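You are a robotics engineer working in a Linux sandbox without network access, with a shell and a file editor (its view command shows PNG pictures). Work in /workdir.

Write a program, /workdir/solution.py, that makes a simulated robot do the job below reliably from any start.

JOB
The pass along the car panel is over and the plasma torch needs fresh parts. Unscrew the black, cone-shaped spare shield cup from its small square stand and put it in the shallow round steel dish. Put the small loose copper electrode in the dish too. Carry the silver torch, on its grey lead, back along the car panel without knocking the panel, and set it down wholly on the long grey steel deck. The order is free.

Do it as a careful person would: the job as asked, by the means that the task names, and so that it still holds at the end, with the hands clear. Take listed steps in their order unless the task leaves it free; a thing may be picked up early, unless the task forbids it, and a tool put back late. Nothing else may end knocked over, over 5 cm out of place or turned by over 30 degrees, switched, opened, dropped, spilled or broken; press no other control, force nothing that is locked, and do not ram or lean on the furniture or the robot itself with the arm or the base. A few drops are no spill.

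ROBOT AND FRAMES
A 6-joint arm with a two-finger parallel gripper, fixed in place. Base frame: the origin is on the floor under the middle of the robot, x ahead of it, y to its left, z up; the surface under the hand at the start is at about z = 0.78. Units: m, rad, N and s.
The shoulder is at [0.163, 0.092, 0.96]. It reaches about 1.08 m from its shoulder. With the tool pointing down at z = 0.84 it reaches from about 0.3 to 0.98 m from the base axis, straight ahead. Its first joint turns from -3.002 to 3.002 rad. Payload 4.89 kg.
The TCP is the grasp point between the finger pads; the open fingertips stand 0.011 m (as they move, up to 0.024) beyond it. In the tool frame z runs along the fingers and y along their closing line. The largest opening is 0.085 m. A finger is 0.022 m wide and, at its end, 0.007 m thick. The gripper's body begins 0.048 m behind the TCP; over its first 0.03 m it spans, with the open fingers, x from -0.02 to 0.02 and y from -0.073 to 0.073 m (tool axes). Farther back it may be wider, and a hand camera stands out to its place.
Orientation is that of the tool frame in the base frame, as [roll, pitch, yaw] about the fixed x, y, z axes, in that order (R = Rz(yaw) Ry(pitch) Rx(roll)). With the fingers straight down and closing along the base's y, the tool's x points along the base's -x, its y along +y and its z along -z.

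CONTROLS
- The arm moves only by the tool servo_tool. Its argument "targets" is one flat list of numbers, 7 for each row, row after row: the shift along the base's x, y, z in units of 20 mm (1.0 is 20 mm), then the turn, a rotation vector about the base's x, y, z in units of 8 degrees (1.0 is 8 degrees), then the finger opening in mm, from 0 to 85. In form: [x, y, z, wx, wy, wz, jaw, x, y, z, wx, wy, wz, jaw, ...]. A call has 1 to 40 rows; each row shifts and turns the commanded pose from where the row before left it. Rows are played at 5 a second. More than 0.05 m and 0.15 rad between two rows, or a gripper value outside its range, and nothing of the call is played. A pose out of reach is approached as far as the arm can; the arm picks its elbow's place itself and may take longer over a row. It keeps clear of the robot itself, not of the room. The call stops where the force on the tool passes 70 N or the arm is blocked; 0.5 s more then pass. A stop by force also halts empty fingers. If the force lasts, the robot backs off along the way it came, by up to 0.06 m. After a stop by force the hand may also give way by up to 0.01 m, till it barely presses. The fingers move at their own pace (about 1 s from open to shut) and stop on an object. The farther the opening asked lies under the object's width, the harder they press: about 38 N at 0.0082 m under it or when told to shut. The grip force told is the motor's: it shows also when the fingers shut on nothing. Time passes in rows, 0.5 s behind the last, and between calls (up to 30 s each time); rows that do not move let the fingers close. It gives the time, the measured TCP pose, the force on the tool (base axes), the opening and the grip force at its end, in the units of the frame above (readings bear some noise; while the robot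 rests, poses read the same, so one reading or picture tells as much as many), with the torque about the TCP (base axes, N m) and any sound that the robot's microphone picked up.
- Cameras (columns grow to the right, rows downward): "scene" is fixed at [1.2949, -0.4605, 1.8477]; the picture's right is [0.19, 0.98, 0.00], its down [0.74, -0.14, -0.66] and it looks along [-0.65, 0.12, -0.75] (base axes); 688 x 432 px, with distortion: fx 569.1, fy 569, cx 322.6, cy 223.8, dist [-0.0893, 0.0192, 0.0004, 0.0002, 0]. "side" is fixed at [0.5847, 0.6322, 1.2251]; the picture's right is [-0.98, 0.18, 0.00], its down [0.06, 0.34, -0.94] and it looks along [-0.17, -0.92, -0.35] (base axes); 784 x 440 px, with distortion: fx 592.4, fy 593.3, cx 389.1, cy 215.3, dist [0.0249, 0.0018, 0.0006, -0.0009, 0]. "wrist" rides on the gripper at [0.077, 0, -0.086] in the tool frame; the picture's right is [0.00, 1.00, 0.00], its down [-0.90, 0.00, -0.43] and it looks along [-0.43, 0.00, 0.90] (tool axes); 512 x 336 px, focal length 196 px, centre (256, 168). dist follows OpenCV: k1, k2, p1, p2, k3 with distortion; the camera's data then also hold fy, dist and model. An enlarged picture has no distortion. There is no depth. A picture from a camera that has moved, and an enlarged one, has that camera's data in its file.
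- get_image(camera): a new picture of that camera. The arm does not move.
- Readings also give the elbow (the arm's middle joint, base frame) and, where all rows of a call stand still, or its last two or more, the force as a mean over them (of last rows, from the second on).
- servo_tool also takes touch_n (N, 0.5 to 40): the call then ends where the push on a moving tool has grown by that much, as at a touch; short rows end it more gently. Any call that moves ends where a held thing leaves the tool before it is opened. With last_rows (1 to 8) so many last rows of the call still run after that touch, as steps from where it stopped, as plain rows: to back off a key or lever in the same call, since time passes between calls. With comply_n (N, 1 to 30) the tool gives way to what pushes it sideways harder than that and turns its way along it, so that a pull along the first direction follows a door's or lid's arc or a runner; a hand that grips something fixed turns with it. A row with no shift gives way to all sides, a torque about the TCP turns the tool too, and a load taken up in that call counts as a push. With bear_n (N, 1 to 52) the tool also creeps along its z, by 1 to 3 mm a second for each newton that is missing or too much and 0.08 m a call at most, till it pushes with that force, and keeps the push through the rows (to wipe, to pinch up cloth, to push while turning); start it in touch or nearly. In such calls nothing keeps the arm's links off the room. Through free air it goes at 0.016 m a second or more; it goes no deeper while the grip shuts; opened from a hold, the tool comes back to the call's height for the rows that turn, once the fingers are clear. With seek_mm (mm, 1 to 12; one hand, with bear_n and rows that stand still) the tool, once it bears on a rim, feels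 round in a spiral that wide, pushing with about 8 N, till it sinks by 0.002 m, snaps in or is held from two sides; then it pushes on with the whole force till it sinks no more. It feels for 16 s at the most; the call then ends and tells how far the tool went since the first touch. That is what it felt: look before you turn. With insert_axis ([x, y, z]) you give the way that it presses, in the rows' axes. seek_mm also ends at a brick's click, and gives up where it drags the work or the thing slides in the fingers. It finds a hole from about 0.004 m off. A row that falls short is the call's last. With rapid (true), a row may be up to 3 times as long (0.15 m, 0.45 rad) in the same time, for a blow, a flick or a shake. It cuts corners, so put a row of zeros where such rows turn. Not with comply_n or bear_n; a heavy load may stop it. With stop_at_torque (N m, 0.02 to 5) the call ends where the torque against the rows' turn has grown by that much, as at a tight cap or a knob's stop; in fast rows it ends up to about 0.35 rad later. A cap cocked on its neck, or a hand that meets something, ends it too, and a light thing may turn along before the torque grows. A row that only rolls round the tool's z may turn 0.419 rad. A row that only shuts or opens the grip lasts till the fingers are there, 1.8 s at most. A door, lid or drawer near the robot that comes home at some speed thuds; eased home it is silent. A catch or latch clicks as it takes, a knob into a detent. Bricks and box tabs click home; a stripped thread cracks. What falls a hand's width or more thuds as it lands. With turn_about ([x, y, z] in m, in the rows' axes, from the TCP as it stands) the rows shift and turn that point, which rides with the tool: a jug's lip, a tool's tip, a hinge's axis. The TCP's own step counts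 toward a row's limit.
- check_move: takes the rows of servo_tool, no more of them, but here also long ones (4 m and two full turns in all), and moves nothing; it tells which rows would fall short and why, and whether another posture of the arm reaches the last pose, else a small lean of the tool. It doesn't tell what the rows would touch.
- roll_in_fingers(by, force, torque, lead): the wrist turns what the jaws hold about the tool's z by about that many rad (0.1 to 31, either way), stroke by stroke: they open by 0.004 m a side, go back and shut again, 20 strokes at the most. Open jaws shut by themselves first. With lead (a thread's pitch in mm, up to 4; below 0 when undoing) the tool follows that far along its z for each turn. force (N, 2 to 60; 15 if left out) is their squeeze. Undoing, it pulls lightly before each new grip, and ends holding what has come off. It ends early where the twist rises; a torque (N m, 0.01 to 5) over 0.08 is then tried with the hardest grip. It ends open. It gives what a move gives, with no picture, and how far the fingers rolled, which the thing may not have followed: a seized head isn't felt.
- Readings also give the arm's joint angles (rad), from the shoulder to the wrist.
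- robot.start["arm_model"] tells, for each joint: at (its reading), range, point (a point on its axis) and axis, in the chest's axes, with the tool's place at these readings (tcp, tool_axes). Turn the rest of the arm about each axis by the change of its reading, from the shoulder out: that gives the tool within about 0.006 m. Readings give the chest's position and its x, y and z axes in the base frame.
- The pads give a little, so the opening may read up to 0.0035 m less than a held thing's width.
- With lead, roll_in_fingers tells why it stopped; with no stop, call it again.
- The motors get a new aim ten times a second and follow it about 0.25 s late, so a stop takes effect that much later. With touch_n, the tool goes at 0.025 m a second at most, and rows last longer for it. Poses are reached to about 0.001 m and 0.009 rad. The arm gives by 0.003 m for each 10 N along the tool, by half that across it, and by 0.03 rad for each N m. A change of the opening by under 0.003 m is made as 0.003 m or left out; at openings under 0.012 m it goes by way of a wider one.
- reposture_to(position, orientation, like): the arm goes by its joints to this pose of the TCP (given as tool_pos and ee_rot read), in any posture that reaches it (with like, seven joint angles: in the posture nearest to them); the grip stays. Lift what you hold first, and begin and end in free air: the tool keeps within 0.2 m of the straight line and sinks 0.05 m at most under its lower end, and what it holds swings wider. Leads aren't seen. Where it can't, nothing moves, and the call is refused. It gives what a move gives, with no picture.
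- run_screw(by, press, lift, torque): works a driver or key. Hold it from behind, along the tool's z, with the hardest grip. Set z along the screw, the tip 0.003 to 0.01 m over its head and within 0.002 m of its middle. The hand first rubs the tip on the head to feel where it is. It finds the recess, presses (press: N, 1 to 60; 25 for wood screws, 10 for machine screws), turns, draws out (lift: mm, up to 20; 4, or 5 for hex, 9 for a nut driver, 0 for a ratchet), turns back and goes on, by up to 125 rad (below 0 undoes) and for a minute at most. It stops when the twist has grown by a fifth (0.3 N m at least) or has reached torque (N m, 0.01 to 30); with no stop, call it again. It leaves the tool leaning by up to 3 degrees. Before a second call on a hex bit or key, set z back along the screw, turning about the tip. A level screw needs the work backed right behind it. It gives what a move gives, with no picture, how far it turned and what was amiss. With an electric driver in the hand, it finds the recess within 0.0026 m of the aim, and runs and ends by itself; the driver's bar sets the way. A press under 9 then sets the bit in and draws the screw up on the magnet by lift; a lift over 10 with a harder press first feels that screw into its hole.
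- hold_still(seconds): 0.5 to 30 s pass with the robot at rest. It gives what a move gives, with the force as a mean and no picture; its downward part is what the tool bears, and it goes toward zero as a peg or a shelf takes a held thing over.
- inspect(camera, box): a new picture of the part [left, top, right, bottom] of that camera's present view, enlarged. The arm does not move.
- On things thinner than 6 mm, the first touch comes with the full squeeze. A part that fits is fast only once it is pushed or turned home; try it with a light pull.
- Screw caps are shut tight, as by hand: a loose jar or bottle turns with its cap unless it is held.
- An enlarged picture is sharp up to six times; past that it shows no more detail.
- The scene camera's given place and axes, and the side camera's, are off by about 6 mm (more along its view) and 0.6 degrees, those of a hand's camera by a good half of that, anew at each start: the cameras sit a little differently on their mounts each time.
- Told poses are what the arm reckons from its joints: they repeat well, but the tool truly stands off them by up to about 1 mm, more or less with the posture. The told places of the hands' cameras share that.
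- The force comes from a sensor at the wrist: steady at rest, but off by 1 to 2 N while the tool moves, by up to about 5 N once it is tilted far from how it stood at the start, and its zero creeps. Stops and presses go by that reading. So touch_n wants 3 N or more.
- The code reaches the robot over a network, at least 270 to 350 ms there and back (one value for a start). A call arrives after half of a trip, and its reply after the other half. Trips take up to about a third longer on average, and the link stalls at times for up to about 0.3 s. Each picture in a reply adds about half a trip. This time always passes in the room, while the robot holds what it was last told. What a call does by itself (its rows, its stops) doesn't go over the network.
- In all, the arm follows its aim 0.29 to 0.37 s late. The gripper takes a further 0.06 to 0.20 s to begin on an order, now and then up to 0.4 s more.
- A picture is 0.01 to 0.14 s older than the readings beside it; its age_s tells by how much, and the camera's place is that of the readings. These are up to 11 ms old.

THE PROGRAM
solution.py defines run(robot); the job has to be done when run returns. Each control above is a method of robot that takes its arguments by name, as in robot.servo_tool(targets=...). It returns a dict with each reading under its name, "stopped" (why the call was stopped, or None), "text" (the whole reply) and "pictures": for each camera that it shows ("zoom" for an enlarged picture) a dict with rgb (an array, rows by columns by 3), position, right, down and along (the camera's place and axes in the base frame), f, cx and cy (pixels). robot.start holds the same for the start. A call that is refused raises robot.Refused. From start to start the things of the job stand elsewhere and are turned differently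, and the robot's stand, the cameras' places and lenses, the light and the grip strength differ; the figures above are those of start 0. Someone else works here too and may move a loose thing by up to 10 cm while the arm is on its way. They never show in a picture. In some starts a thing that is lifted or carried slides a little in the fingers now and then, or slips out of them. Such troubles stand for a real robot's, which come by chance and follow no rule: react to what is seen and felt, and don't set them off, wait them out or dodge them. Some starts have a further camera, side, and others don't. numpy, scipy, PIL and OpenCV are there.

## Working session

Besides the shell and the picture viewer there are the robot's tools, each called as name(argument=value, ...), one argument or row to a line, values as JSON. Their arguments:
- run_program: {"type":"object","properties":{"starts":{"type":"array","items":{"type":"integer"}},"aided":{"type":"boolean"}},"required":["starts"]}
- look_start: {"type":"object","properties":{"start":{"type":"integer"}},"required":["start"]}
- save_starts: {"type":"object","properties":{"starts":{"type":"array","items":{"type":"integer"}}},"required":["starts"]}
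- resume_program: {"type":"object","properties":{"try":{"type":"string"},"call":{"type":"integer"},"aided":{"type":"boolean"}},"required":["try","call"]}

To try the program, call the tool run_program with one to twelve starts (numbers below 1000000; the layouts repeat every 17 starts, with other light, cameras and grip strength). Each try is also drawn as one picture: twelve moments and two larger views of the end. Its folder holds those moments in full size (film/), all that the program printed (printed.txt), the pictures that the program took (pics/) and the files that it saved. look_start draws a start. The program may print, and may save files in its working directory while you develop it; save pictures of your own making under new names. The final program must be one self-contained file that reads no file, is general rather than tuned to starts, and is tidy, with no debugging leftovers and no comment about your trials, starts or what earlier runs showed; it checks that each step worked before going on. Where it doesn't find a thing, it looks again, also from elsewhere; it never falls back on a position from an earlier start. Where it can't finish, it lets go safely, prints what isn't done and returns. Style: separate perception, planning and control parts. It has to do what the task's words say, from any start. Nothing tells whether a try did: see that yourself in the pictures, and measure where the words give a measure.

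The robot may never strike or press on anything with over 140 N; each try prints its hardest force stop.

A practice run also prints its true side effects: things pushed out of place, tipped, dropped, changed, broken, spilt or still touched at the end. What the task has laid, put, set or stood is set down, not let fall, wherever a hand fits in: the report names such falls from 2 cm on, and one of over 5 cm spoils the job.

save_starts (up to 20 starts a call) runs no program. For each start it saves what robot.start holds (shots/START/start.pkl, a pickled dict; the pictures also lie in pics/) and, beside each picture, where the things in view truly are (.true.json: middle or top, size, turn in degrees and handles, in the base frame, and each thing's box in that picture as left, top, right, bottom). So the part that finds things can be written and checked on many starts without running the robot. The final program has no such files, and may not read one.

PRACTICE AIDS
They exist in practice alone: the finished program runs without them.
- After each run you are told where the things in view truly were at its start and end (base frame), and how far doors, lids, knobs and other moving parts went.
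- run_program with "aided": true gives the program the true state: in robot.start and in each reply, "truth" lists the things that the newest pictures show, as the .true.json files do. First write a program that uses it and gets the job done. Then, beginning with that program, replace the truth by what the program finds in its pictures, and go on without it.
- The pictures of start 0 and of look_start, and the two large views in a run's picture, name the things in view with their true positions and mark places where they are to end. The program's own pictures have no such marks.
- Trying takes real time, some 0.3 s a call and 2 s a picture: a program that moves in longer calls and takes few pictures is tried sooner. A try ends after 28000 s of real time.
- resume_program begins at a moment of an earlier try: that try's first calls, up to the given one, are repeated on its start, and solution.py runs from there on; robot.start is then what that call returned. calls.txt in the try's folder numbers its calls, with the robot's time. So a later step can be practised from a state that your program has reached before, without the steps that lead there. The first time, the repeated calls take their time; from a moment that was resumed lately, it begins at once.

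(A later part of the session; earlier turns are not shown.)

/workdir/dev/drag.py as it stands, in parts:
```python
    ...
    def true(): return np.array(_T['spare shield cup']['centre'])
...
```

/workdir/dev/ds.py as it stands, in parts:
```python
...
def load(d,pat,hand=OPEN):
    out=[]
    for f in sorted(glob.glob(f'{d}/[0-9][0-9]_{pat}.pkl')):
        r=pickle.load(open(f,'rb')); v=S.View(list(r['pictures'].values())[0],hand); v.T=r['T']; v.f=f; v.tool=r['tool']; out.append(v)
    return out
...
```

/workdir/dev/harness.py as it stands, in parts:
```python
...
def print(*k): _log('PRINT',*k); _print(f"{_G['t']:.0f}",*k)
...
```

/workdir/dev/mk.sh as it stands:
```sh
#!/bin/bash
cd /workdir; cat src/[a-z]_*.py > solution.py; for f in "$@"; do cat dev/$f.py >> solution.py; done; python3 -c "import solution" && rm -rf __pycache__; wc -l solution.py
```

```bash
cd /workdir && tail -6 runs/055_start29/calls.txt; cat > dev/shim.py <<'E'


_inner = run
def run(robot):
    robot.start = dict(robot.start, **robot.get_image(camera='wrist'))
    _inner(robot)
E
dev/mk.sh shim
```

```text
25 64.0 s servo_tool
26 65.9 s servo_tool
27 67.9 s servo_tool
28 70.3 s servo_tool
29 72.7 s servo_tool
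30 76.9 s servo_tool
1765 solution.py
```

resume_program(
  try="055_start29",
  call=27,
)

```text
start 29: the program ran to its end; ended at 419 s after 155 calls; force stops 0; side effects: none; picture: runs/057_start29/film.png
truly, at the start (base frame, m): left cup stand middle [0.646, -0.179, 0.797], turned 135.0 degrees; spare shield cup middle [0.646, -0.179, 0.84], turned 135.0 degrees; steel parts dish middle [0.653, -0.016, 0.801], turned 135.0 degrees; spare electrode middle [0.782, -0.03, 0.785], turned 95.0 degrees; plasma torch middle [0.298, -0.636, 0.871], turned 133.0 degrees; steel deck top [1.138, -0.502, 0.78], turned 135.0 degrees; tape measure middle [0.592, 0.058, 0.813], turned -145.0 degrees
truly, at the end (base frame, m): left cup stand middle [0.646, -0.179, 0.797], turned 136.0 degrees; spare shield cup middle [0.683, 0.018, 0.831], turned 40.0 degrees; steel parts dish middle [0.701, 0.007, 0.801], turned 123.0 degrees; spare electrode middle [0.738, 0.009, 0.799], turned 95.0 degrees; plasma torch middle [0.843, -0.224, 0.872], turned 121.0 degrees; steel deck top [1.138, -0.502, 0.78], turned 135.0 degrees; tape measure middle [0.592, 0.058, 0.813], turned -145.0 degrees; shield cup middle [0.942, -0.169, 0.81], turned 121.0 degrees
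truly, parts that move: near right strap turns from 0 (shut) to 50 (open) degrees: -0 at the start, -0 to -0 on the way, -0 at the end
While trying to put the electrode in the dish: the hand stopped in row 3: the held thing left the tool; the commanded pose is now the measured one.
Cup and electrode are in the dish, the torch is on the deck.
```

```bash
cd /workdir && dev/mk.sh && cmp solution.py dev/pure_056.py && echo same
```

```text
1759 solution.py
same
```

run_program(
  starts=[5001,5002,5003,5004,5005,5006,5007,5008,5009,5010,5011,5012],
)

```text
start 5001: the program ran to its end; ended at 343 s after 144 calls; force stops 0; side effects: none; picture: runs/058_start5001/film.png
truly, at the start (base frame, m): left cup stand middle [0.607, -0.1, 0.797], turned 135.0 degrees; spare shield cup middle [0.607, -0.1, 0.84], turned 135.0 degrees; steel parts dish middle [0.798, 0.037, 0.801], turned -40.0 degrees; spare electrode middle [0.772, -0.241, 0.785], turned -30.0 degrees; plasma torch middle [0.262, -0.6, 0.871], turned 133.0 degrees; steel deck top [1.103, -0.467, 0.78], turned 135.0 degrees; shield cup middle [0.344, -0.523, 0.809], turned 133.0 degrees; near right strap nut middle [0.562, -0.429, 0.812], turned 135.0 degrees; near right strap middle [0.589, -0.43, 0.805], turned to -0.0 degrees (shut 0.0, open 50.0)
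truly, at the end (base frame, m): left cup stand middle [0.607, -0.1, 0.797], turned 135.0 degrees; spare shield cup middle [0.781, 0.033, 0.831], turned 68.0 degrees; steel parts dish middle [0.798, 0.037, 0.801], turned -40.0 degrees; spare electrode middle [0.817, 0.074, 0.799], turned -29.0 degrees; plasma torch middle [0.798, -0.179, 0.872], turned 122.0 degrees; steel deck top [1.103, -0.467, 0.78], turned 135.0 degrees; shield cup middle [0.895, -0.121, 0.81], turned 122.0 degrees; tape measure middle [0.554, 0.137, 0.813], turned -145.0 degrees
truly, parts that move: near right strap turns from 0 (shut) to 50 (open) degrees: -0 at the start, -0 to -0 on the way, -0 at the end; near left strap turns from 0 (shut) to 50 (open) degrees: 0 at the start, 0 to 0 on the way, 0 at the end
Cup and electrode are in the dish, the torch is on the deck.

start 5002: the program ran to its end; ended at 315 s after 138 calls; force stops 0; side effects: none; picture: runs/058_start5002/film.png
truly, at the start (base frame, m): left cup stand middle [0.682, -0.095, 0.797], turned 135.0 degrees; spare shield cup middle [0.682, -0.095, 0.84], turned 135.0 degrees; steel parts dish middle [0.689, 0.067, 0.801], turned 135.0 degrees; spare electrode middle [0.763, -0.059, 0.785], turned 28.0 degrees; plasma torch middle [0.262, -0.671, 0.871], turned 133.0 degrees; steel deck top [1.103, -0.537, 0.78], turned 135.0 degrees; tape measure middle [0.629, 0.142, 0.813], turned -145.0 degrees
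truly, at the end (base frame, m): left cup stand middle [0.682, -0.096, 0.797], turned 135.0 degrees; spare shield cup middle [0.68, 0.08, 0.831], turned -7.0 degrees; steel parts dish middle [0.689, 0.067, 0.801], turned 135.0 degrees; spare electrode middle [0.709, 0.032, 0.799], turned 30.0 degrees; plasma torch middle [0.801, -0.259, 0.872], turned 121.0 degrees; steel deck top [1.103, -0.537, 0.78], turned 135.0 degrees; tape measure middle [0.629, 0.142, 0.813], turned -145.0 degrees; shield cup middle [0.898, -0.203, 0.81], turned 121.0 degrees
truly, parts that move: near right strap turns from 0 (shut) to 50 (open) degrees: -0 at the start, -0 to -0 on the way, -0 at the end
Cup and electrode are in the dish, the torch is on the deck.

start 5003: the program ran to its end; ended at 378 s after 166 calls; force stops 0; side effects: none; picture: runs/058_start5003/film.png
truly, at the start (base frame, m): left cup stand middle [0.671, -0.204, 0.797], turned 135.0 degrees; spare shield cup middle [0.671, -0.204, 0.84], turned 135.0 degrees; steel parts dish middle [0.678, -0.042, 0.801], turned 135.0 degrees; spare electrode middle [0.918, -0.239, 0.785], turned 179.0 degrees; plasma torch middle [0.298, -0.636, 0.871], turned 133.0 degrees; steel deck top [1.138, -0.502, 0.78], turned 135.0 degrees; shield cup middle [0.379, -0.558, 0.809], turned 133.0 degrees
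truly, at the end (base frame, m): left cup stand middle [0.671, -0.205, 0.797], turned 138.0 degrees; spare shield cup middle [0.665, -0.024, 0.831], turned -65.0 degrees; steel parts dish middle [0.678, -0.042, 0.801], turned 135.0 degrees; spare electrode middle [0.68, -0.075, 0.799], turned 178.0 degrees; plasma torch middle [0.849, -0.224, 0.872], turned 120.0 degrees; steel deck top [1.138, -0.502, 0.78], turned 135.0 degrees; tape measure middle [0.618, 0.033, 0.813], turned -145.0 degrees; shield cup middle [0.947, -0.17, 0.81], turned 120.0 degrees
truly, parts that move: near right strap turns from 0 (shut) to 50 (open) degrees: -0 at the start, -0 to -0 on the way, -0 at the end
While trying to put the cup in the dish: the hand stopped in row 3: the held thing left the tool; the commanded pose is now the measured one.
Cup and electrode are in the dish, the torch is on the deck.

start 5004: the program ran to its end; ended at 319 s after 144 calls; force stops 0; side effects: none; picture: runs/058_start5004/film.png
truly, at the start (base frame, m): left cup stand middle [0.646, -0.132, 0.797], turned 135.0 degrees; spare shield cup middle [0.646, -0.132, 0.84], turned 135.0 degrees; steel parts dish middle [0.75, -0.026, 0.801], turned -51.0 degrees; spare electrode middle [0.706, 0.174, 0.785], turned 0.0 degrees; plasma torch middle [0.298, -0.636, 0.871], turned 133.0 degrees; steel deck top [1.138, -0.502, 0.78], turned 135.0 degrees; tape measure middle [0.592, 0.105, 0.813], turned -145.0 degrees
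truly, at the end (base frame, m): left cup stand middle [0.646, -0.131, 0.797], turned 136.0 degrees; spare shield cup middle [0.738, -0.042, 0.831], turned 110.0 degrees; steel parts dish middle [0.75, -0.026, 0.801], turned -51.0 degrees; spare electrode middle [0.76, 0.008, 0.799], turned -14.0 degrees; plasma torch middle [0.844, -0.225, 0.872], turned 121.0 degrees; steel deck top [1.138, -0.502, 0.78], turned 135.0 degrees; shield cup middle [0.942, -0.169, 0.81], turned 121.0 degrees; tape measure middle [0.592, 0.105, 0.813], turned -145.0 degrees
truly, parts that move: near right strap turns from 0 (shut) to 50 (open) degrees: -0 at the start, -0 to -0 on the way, -0 at the end
Cup and electrode are in the dish, the torch is on the deck.

start 5005: the program ran to its end; ended at 351 s after 155 calls; force stops 0; side effects: none; picture: runs/058_start5005/film.png
truly, at the start (base frame, m): left cup stand middle [0.528, -0.18, 0.797], turned 135.0 degrees; spare shield cup middle [0.528, -0.18, 0.84], turned 135.0 degrees; steel parts dish middle [0.702, 0.053, 0.801], turned 33.0 degrees; spare electrode middle [0.608, -0.149, 0.785], turned 49.0 degrees; plasma torch middle [0.227, -0.636, 0.871], turned 133.0 degrees; steel deck top [1.068, -0.502, 0.78], turned 135.0 degrees; tape measure middle [0.474, 0.057, 0.813], turned -145.0 degrees
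truly, at the end (base frame, m): left cup stand middle [0.527, -0.179, 0.797], turned 135.0 degrees; spare shield cup middle [0.709, 0.064, 0.831], turned -64.0 degrees; steel parts dish middle [0.702, 0.053, 0.801], turned 33.0 degrees; spare electrode middle [0.668, 0.061, 0.799], turned 66.0 degrees; plasma torch middle [0.757, -0.222, 0.872], turned 122.0 degrees; steel deck top [1.068, -0.502, 0.78], turned 135.0 degrees; shield cup middle [0.854, -0.164, 0.81], turned 122.0 degrees; tape measure middle [0.474, 0.057, 0.813], turned -145.0 degrees
truly, parts that move: near right strap turns from 0 (shut) to 50 (open) degrees: -0 at the start, -0 to -0 on the way, -0 at the end
Cup and electrode are in the dish, the torch is on the deck.

start 5006: the program ran to its end; ended at 321 s after 140 calls; force stops 0; side effects: none; picture: runs/058_start5006/film.png
truly, at the start (base frame, m): left cup stand middle [0.617, -0.221, 0.797], turned 135.0 degrees; spare shield cup middle [0.617, -0.221, 0.84], turned 135.0 degrees; steel parts dish middle [0.624, -0.058, 0.801], turned 135.0 degrees; spare electrode middle [0.808, -0.137, 0.785], turned 95.0 degrees; plasma torch middle [0.227, -0.636, 0.871], turned 133.0 degrees; steel deck top [1.068, -0.502, 0.78], turned 135.0 degrees; shield cup middle [0.309, -0.558, 0.809], turned 133.0 degrees; near right strap nut middle [0.527, -0.465, 0.812], turned 135.0 degrees; near right strap middle [0.554, -0.466, 0.805], turned to -0.0 degrees (shut 0.0, open 50.0)
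truly, at the end (base frame, m): left cup stand middle [0.617, -0.221, 0.797], turned 135.0 degrees; spare shield cup middle [0.606, -0.068, 0.831], turned 84.0 degrees; steel parts dish middle [0.624, -0.058, 0.801], turned 135.0 degrees; spare electrode middle [0.655, -0.053, 0.799], turned 94.0 degrees; plasma torch middle [0.777, -0.225, 0.872], turned 120.0 degrees; steel deck top [1.068, -0.502, 0.78], turned 135.0 degrees; tape measure middle [0.563, 0.016, 0.813], turned -145.0 degrees; shield cup middle [0.876, -0.171, 0.81], turned 120.0 degrees
truly, parts that move: near right strap turns from 0 (shut) to 50 (open) degrees: -0 at the start, -0 to -0 on the way, -0 at the end
Cup and electrode are in the dish, the torch is on the deck.

start 5007: the program ran to its end; ended at 356 s after 155 calls; force stops 0; side effects: none; picture: runs/058_start5007/film.png
truly, at the start (base frame, m): left cup stand middle [0.681, -0.144, 0.797], turned 135.0 degrees; spare shield cup middle [0.681, -0.144, 0.84], turned 135.0 degrees; steel parts dish middle [0.688, 0.019, 0.801], turned 135.0 degrees; spare electrode middle [0.879, 0.029, 0.785], turned -160.0 degrees; plasma torch middle [0.298, -0.565, 0.871], turned 133.0 degrees; steel deck top [1.138, -0.431, 0.78], turned 135.0 degrees; near right strap nut middle [0.598, -0.394, 0.812], turned 135.0 degrees; near right strap middle [0.625, -0.395, 0.805], turned to -0.0 degrees (shut 0.0, open 50.0); shield cup middle [0.379, -0.488, 0.809], turned 133.0 degrees
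truly, at the end (base frame, m): left cup stand middle [0.681, -0.143, 0.797], turned 138.0 degrees; spare shield cup middle [0.682, 0.035, 0.831], turned -7.0 degrees; steel parts dish middle [0.688, 0.019, 0.801], turned 135.0 degrees; spare electrode middle [0.693, -0.017, 0.799], turned -173.0 degrees; plasma torch middle [0.842, -0.162, 0.872], turned 119.0 degrees; steel deck top [1.138, -0.431, 0.78], turned 135.0 degrees; tape measure middle [0.628, 0.094, 0.813], turned -145.0 degrees; shield cup middle [0.941, -0.109, 0.81], turned 119.0 degrees
truly, parts that move: near right strap turns from 0 (shut) to 50 (open) degrees: -0 at the start, -0 to -0 on the way, -0 at the end
Cup and electrode are in the dish, the torch is on the deck.

start 5008: the program ran to its end; ended at 336 s after 140 calls; force stops 0; side effects: none; picture: runs/058_start5008/film.png
truly, at the start (base frame, m): left cup stand middle [0.574, -0.133, 0.797], turned 135.0 degrees; spare shield cup middle [0.574, -0.133, 0.84], turned 135.0 degrees; steel parts dish middle [0.581, 0.03, 0.801], turned 135.0 degrees; spare electrode middle [0.774, 0.048, 0.785], turned 162.0 degrees; plasma torch middle [0.227, -0.636, 0.871], turned 133.0 degrees; steel deck top [1.068, -0.502, 0.78], turned 135.0 degrees; tape measure middle [0.521, 0.104, 0.813], turned -145.0 degrees
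truly, at the end (base frame, m): left cup stand middle [0.575, -0.133, 0.797], turned 136.0 degrees; spare shield cup middle [0.571, 0.018, 0.831], turned 115.0 degrees; steel parts dish middle [0.581, 0.03, 0.801], turned 135.0 degrees; spare electrode middle [0.592, 0.066, 0.799], turned 162.0 degrees; plasma torch middle [0.767, -0.221, 0.872], turned 122.0 degrees; steel deck top [1.068, -0.502, 0.78], turned 135.0 degrees; tape measure middle [0.521, 0.104, 0.813], turned -145.0 degrees
truly, parts that move: near right strap turns from 0 (shut) to 50 (open) degrees: -0 at the start, -0 to -0 on the way, -0 at the end
Cup and electrode are in the dish, the torch is on the deck.

start 5009: the program ran to its end; ended at 380 s after 171 calls; force stops 0; side effects: none; picture: runs/058_start5009/film.png
truly, at the start (base frame, m): left cup stand middle [0.747, -0.03, 0.797], turned 135.0 degrees; spare shield cup middle [0.747, -0.03, 0.84], turned 135.0 degrees; steel parts dish middle [0.754, 0.132, 0.801], turned 135.0 degrees; spare electrode middle [0.873, -0.203, 0.785], turned -98.0 degrees; plasma torch middle [0.333, -0.6, 0.871], turned 133.0 degrees; steel deck top [1.174, -0.467, 0.78], turned 135.0 degrees; near right strap nut middle [0.633, -0.429, 0.812], turned 135.0 degrees; shield cup middle [0.415, -0.523, 0.809], turned 133.0 degrees; near right strap middle [0.66, -0.43, 0.805], turned to -0.0 degrees (shut 0.0, open 50.0)
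truly, at the end (base frame, m): left cup stand middle [0.747, -0.03, 0.797], turned 136.0 degrees; spare shield cup middle [0.735, 0.141, 0.831], turned 25.0 degrees; steel parts dish middle [0.754, 0.132, 0.801], turned 135.0 degrees; spare electrode middle [0.788, 0.15, 0.799], turned -61.0 degrees; plasma torch middle [0.873, -0.183, 0.872], turned 122.0 degrees; steel deck top [1.174, -0.467, 0.78], turned 135.0 degrees; tape measure middle [0.694, 0.207, 0.813], turned -145.0 degrees; shield cup middle [0.97, -0.126, 0.81], turned 122.0 degrees
truly, parts that move: near right strap turns from 0 (shut) to 50 (open) degrees: -0 at the start, -0 to -0 on the way, -0 at the end
While trying to put the electrode in the dish: the hand stopped in row 4: the held thing left the tool; the commanded pose is now the measured one.
Cup and electrode are in the dish, the torch is on the deck.

start 5010: the program ran to its end; ended at 367 s after 161 calls; force stops 0; side effects: none; picture: runs/058_start5010/film.png
truly, at the start (base frame, m): left cup stand middle [0.646, -0.179, 0.797], turned 135.0 degrees; spare shield cup middle [0.646, -0.179, 0.84], turned 135.0 degrees; steel parts dish middle [0.653, -0.016, 0.801], turned 135.0 degrees; spare electrode middle [0.782, -0.03, 0.785], turned 95.0 degrees; plasma torch middle [0.298, -0.636, 0.871], turned 133.0 degrees; steel deck top [1.138, -0.502, 0.78], turned 135.0 degrees; shield cup middle [0.379, -0.558, 0.809], turned 133.0 degrees; near right strap nut middle [0.598, -0.465, 0.812], turned 135.0 degrees
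truly, at the end (base frame, m): left cup stand middle [0.645, -0.178, 0.797], turned 135.0 degrees; spare shield cup middle [0.64, -0.006, 0.831], turned -31.0 degrees; steel parts dish middle [0.653, -0.016, 0.801], turned 135.0 degrees; spare electrode middle [0.689, -0.016, 0.799], turned 96.0 degrees; plasma torch middle [0.84, -0.221, 0.872], turned 122.0 degrees; steel deck top [1.138, -0.502, 0.78], turned 135.0 degrees; tape measure middle [0.592, 0.058, 0.813], turned -145.0 degrees; shield cup middle [0.937, -0.164, 0.81], turned 122.0 degrees
truly, parts that move: near right strap turns from 0 (shut) to 50 (open) degrees: -0 at the start, -0 to -0 on the way, -0 at the end
While trying to put the cup in the dish: the hand stopped in row 3: the held thing left the tool; the commanded pose is now the measured one.
Cup and electrode are in the dish, the torch is on the deck.

start 5011: the program ran to its end; ended at 368 s after 163 calls; force stops 0; side effects: none; picture: runs/058_start5011/film.png
truly, at the start (base frame, m): left cup stand middle [0.58, -0.184, 0.797], turned 135.0 degrees; spare shield cup middle [0.58, -0.184, 0.84], turned 135.0 degrees; steel parts dish middle [0.641, -0.02, 0.801], turned 51.0 degrees; spare electrode middle [0.82, -0.109, 0.785], turned 118.0 degrees; plasma torch middle [0.227, -0.636, 0.871], turned 133.0 degrees; tape measure middle [0.527, 0.053, 0.813], turned -145.0 degrees
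truly, at the end (base frame, m): left cup stand middle [0.579, -0.183, 0.797], turned 136.0 degrees; spare shield cup middle [0.627, -0.034, 0.831], turned 59.0 degrees; steel parts dish middle [0.641, -0.02, 0.801], turned 51.0 degrees; spare electrode middle [0.673, -0.007, 0.799], turned 118.0 degrees; plasma torch middle [0.776, -0.224, 0.872], turned 120.0 degrees; steel deck top [1.068, -0.502, 0.78], turned 135.0 degrees; tape measure middle [0.527, 0.053, 0.813], turned -145.0 degrees; shield cup middle [0.874, -0.169, 0.81], turned 120.0 degrees
truly, parts that move: near right strap turns from 0 (shut) to 50 (open) degrees: -0 at the start, -0 to -0 on the way, -0 at the end
While trying to put the cup in the dish: the hand stopped in row 3: the held thing left the tool; the commanded pose is now the measured one.
Cup and electrode are in the dish, the torch is on the deck.

start 5012: the program ran to its end; ended at 318 s after 140 calls; force stops 0; side effects: none; picture: runs/058_start5012/film.png
truly, at the start (base frame, m): left cup stand middle [0.71, 0.003, 0.797], turned 135.0 degrees; spare shield cup middle [0.71, 0.003, 0.84], turned 135.0 degrees; steel parts dish middle [0.757, 0.149, 0.801], turned -138.0 degrees; spare electrode middle [0.935, 0.025, 0.785], turned -12.0 degrees; plasma torch middle [0.298, -0.565, 0.871], turned 133.0 degrees; steel deck top [1.138, -0.431, 0.78], turned 135.0 degrees; near right strap nut middle [0.598, -0.394, 0.812], turned 135.0 degrees; near right strap middle [0.625, -0.395, 0.805], turned to -0.0 degrees (shut 0.0, open 50.0)
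truly, at the end (base frame, m): left cup stand middle [0.71, 0.003, 0.797], turned 136.0 degrees; spare shield cup middle [0.747, 0.133, 0.831], turned 101.0 degrees; steel parts dish middle [0.757, 0.149, 0.801], turned -138.0 degrees; spare electrode middle [0.764, 0.188, 0.799], turned -12.0 degrees; plasma torch middle [0.844, -0.147, 0.872], turned 121.0 degrees; steel deck top [1.138, -0.431, 0.78], turned 135.0 degrees; tape measure middle [0.657, 0.24, 0.813], turned -145.0 degrees; shield cup middle [0.942, -0.091, 0.81], turned 121.0 degrees
truly, parts that move: near right strap turns from 0 (shut) to 50 (open) degrees: -0 at the start, -0 to -0 on the way, -0 at the end
Cup and electrode are in the dish, the torch is on the deck.
```

```bash
cd /workdir && python3 - <<'E'
import json,glob,numpy as np
from PIL import Image, ImageDraw
T={}
for f in glob.glob('shots/0/pics/*.true.json'):
    for t in json.load(open(f))['things']: T[t['name']]=t
print(T['steel deck'].get('size'),T['plasma torch'].get('size'))
# start: deck xy, torch xy, torch yaw, dish, cup, electrode
R={5001:((1.103,-.467),(.798,-.179),122,(.798,.037),(.781,.033),(.817,.074)),
5002:((1.103,-.537),(.801,-.259),121,(.689,.067),(.68,.08),(.709,.032)),
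5003:((1.138,-.502),(.849,-.224),120,(.678,-.042),(.665,-.024),(.68,-.075)),
5004:((1.138,-.502),(.844,-.225),121,(.75,-.026),(.738,-.042),(.76,.008)),
5005:((1.068,-.502),(.757,-.222),122,(.702,.053),(.709,.064),(.668,.061)),
5006:((1.068,-.502),(.777,-.225),120,(.624,-.058),(.606,-.068),(.655,-.053)),
5007:((1.138,-.431),(.842,-.162),119,(.688,.019),(.682,.035),(.693,-.017)),
5008:((1.068,-.502),(.767,-.221),122,(.581,.03),(.571,.018),(.592,.066)),
5009:((1.174,-.467),(.873,-.183),122,(.754,.132),(.735,.141),(.788,.15)),
5010:((1.138,-.502),(.84,-.221),122,(.653,-.016),(.64,-.006),(.689,-.016)),
5011:((1.068,-.502),(.776,-.224),120,(.641,-.02),(.627,-.034),(.673,-.007)),
5012:((1.138,-.431),(.844,-.147),121,(.757,.149),(.747,.133),(.764,.188))}
V=np.array([1,1])/2**.5
for s,(d,t,y,di,c,e) in R.items():
    a=np.radians(y-90); ax=np.array([np.cos(a),np.sin(a)]); n=np.array([-ax[1],ax[0]])
    b=np.array(t)-.021*ax
    pts=[b+l*ax+w*n for l in(-.09,.171) for w in(-.03,.03)]
    m=min(.195-abs((p-d)@V) for p in pts)
    print(s,'torch margin mm',round(m*1e3),'cup off',round(1e3*np.hypot(*np.subtract(c,di))),'el off',round(1e3*np.hypot(*np.subtract(e,di))))
im=Image.new('RGB',(4*480,3*300))
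for i,s in enumerate(R):
    p=Image.open(f'runs/058_start{s}/film.png').convert('RGB'); W,H=p.size
    f=sorted(glob.glob(f'runs/058_start{s}/film/*.png'))[-1]
    q=Image.open(f).convert('RGB').resize((480,300)); ImageDraw.Draw(q).text((4,4),str(s),fill=(255,255,0))
    im.paste(q,(i%4*480,i//4*300))
im.save('dev/a.png')
E
cmp solution.py runs/058_start5012/solution.py && echo "file = tried file"; grep -n -i -E "open\(|pickle|truth|debug|start [0-9]|trial|import " solution.py; python3 -m pyflakes solution.py 2>&1 | head
```

```text
[1.7, 0.38] [0.059, 0.182, 0.222]
5001 torch margin mm 54 cup off 17 el off 42
5002 torch margin mm 59 cup off 16 el off 40
5003 torch margin mm 50 cup off 22 el off 33
5004 torch margin mm 54 cup off 20 el off 35
5005 torch margin mm 58 cup off 13 el off 35
5006 torch margin mm 52 cup off 21 el off 31
5007 torch margin mm 61 cup off 17 el off 36
5008 torch margin mm 56 cup off 16 el off 38
5009 torch margin mm 54 cup off 21 el off 38
5010 torch margin mm 54 cup off 16 el off 36
5011 torch margin mm 52 cup off 20 el off 35
5012 torch margin mm 49 cup off 19 el off 40
file = tried file
2:import itertools
3:from dataclasses import dataclass, replace
4:from functools import cached_property
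6:import cv2
7:import numpy as np
8:from scipy.optimize import minimize
9:from scipy.spatial.transform import Rotation
python3.13: No module named pyflakes
```

View /workdir/dev/a.png

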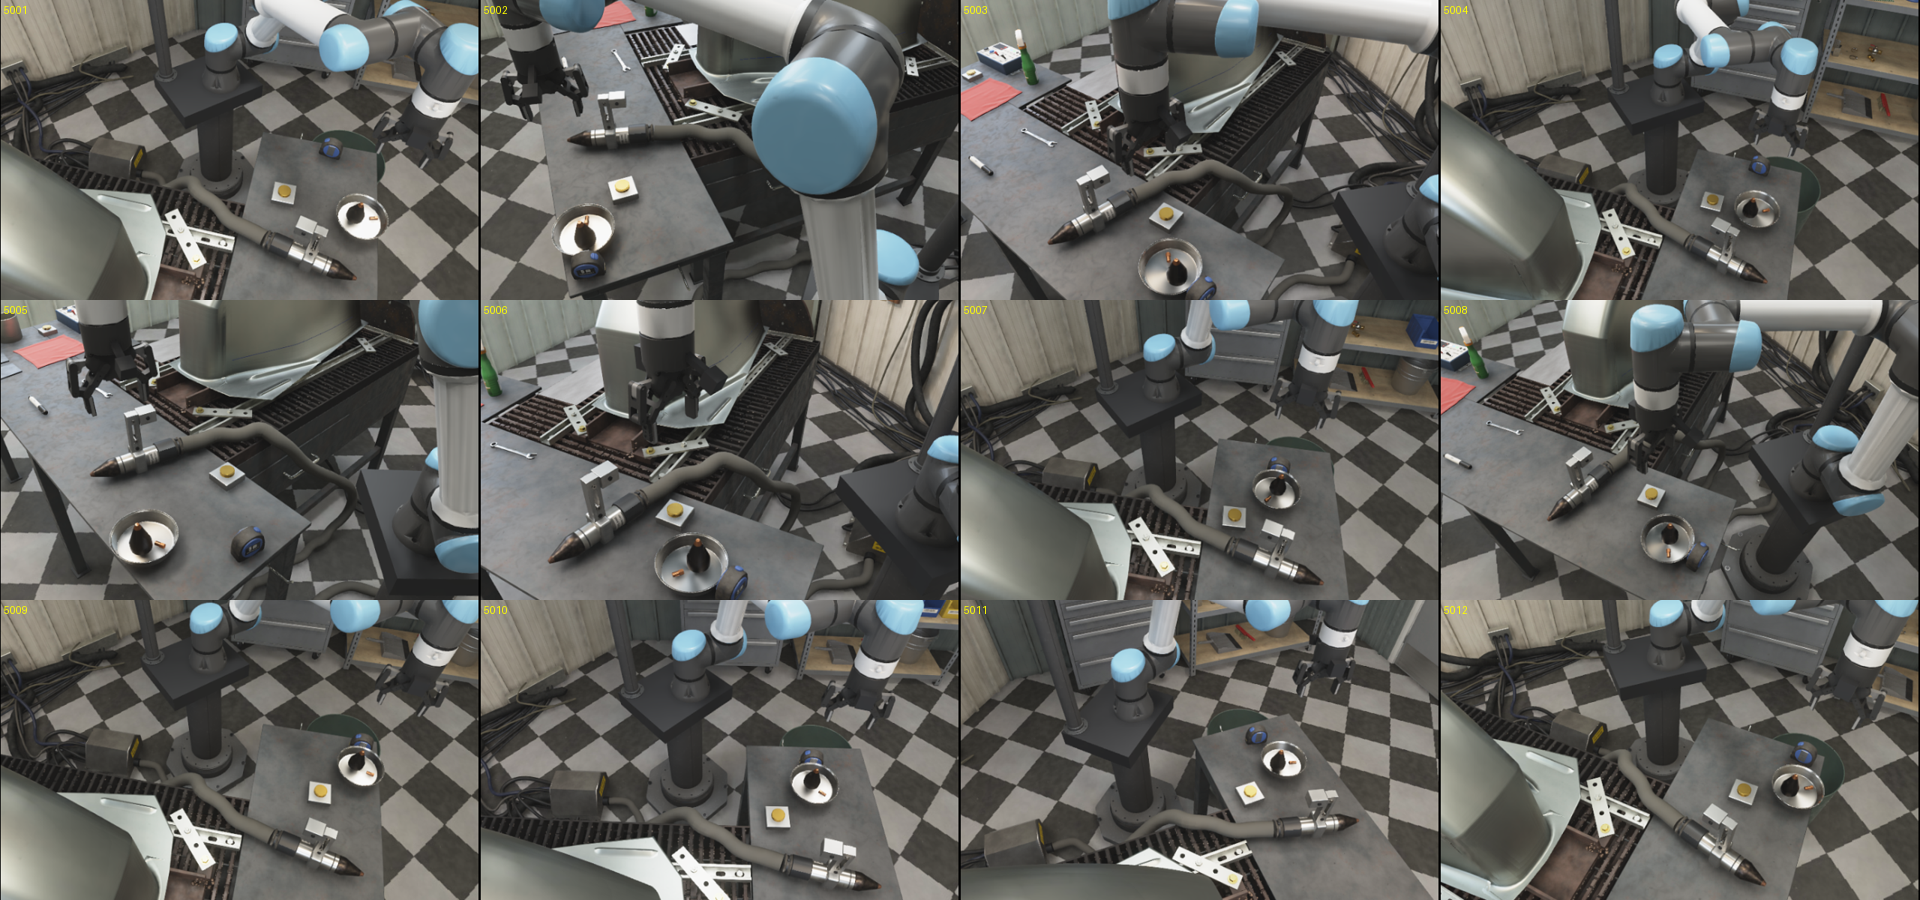

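```bash
cd /workdir && for d in runs/028_* runs/034_* runs/035_* runs/050_* runs/051_*; do if grep -q "Not done" $d/printed.txt; then echo "== $d"; cut -c1-200 $d/printed.txt | uniq -c | head -8; fi; done; echo; grep -h "While" runs/056_*/printed.txt runs/058_*/printed.txt | cut -c1-110 | sort | uniq -c; cmp solution.py dev/pure_056.py
```

```text
== runs/028_start1009
      1 While trying to put the cup in the dish: the hand stopped in row 1: the held thing left the tool; the commanded pose is now the measured one.
      1 While trying to put the cup in the dish: the hand stopped in row 5: the held thing left the tool; the commanded pose is now the measured one.
      8 While trying to put the cup in the dish: the cup is not seen in the same place twice.
      1 Not done: put the cup in the dish.
== runs/035_start2012
      1 While trying to set the torch on the deck: the hand stopped in row 5: the held thing left the tool; the commanded pose is now the measured one.
      1 While trying to set the torch on the deck: the hand stopped in row 6: the held thing left the tool; the commanded pose is now the measured one.
      1 While trying to set the torch on the deck: the hand stopped in row 3: the held thing left the tool; the commanded pose is now the measured one.
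      2 While trying to set the torch on the deck: the torch is not seen standing anywhere.
      1 Not done: set the torch on the deck.
== runs/050_start3004
      1 While trying to put the cup in the dish: the hand stopped in row 1: the held thing left the tool; the commanded pose is now the measured one.
      1 Not done: put the cup in the dish.

      3 While trying to put the cup in the dish: the hand stopped in row 3: the held thing left the tool; the commande
      1 While trying to put the electrode in the dish: the hand stopped in row 4: the held thing left the tool; the co
```

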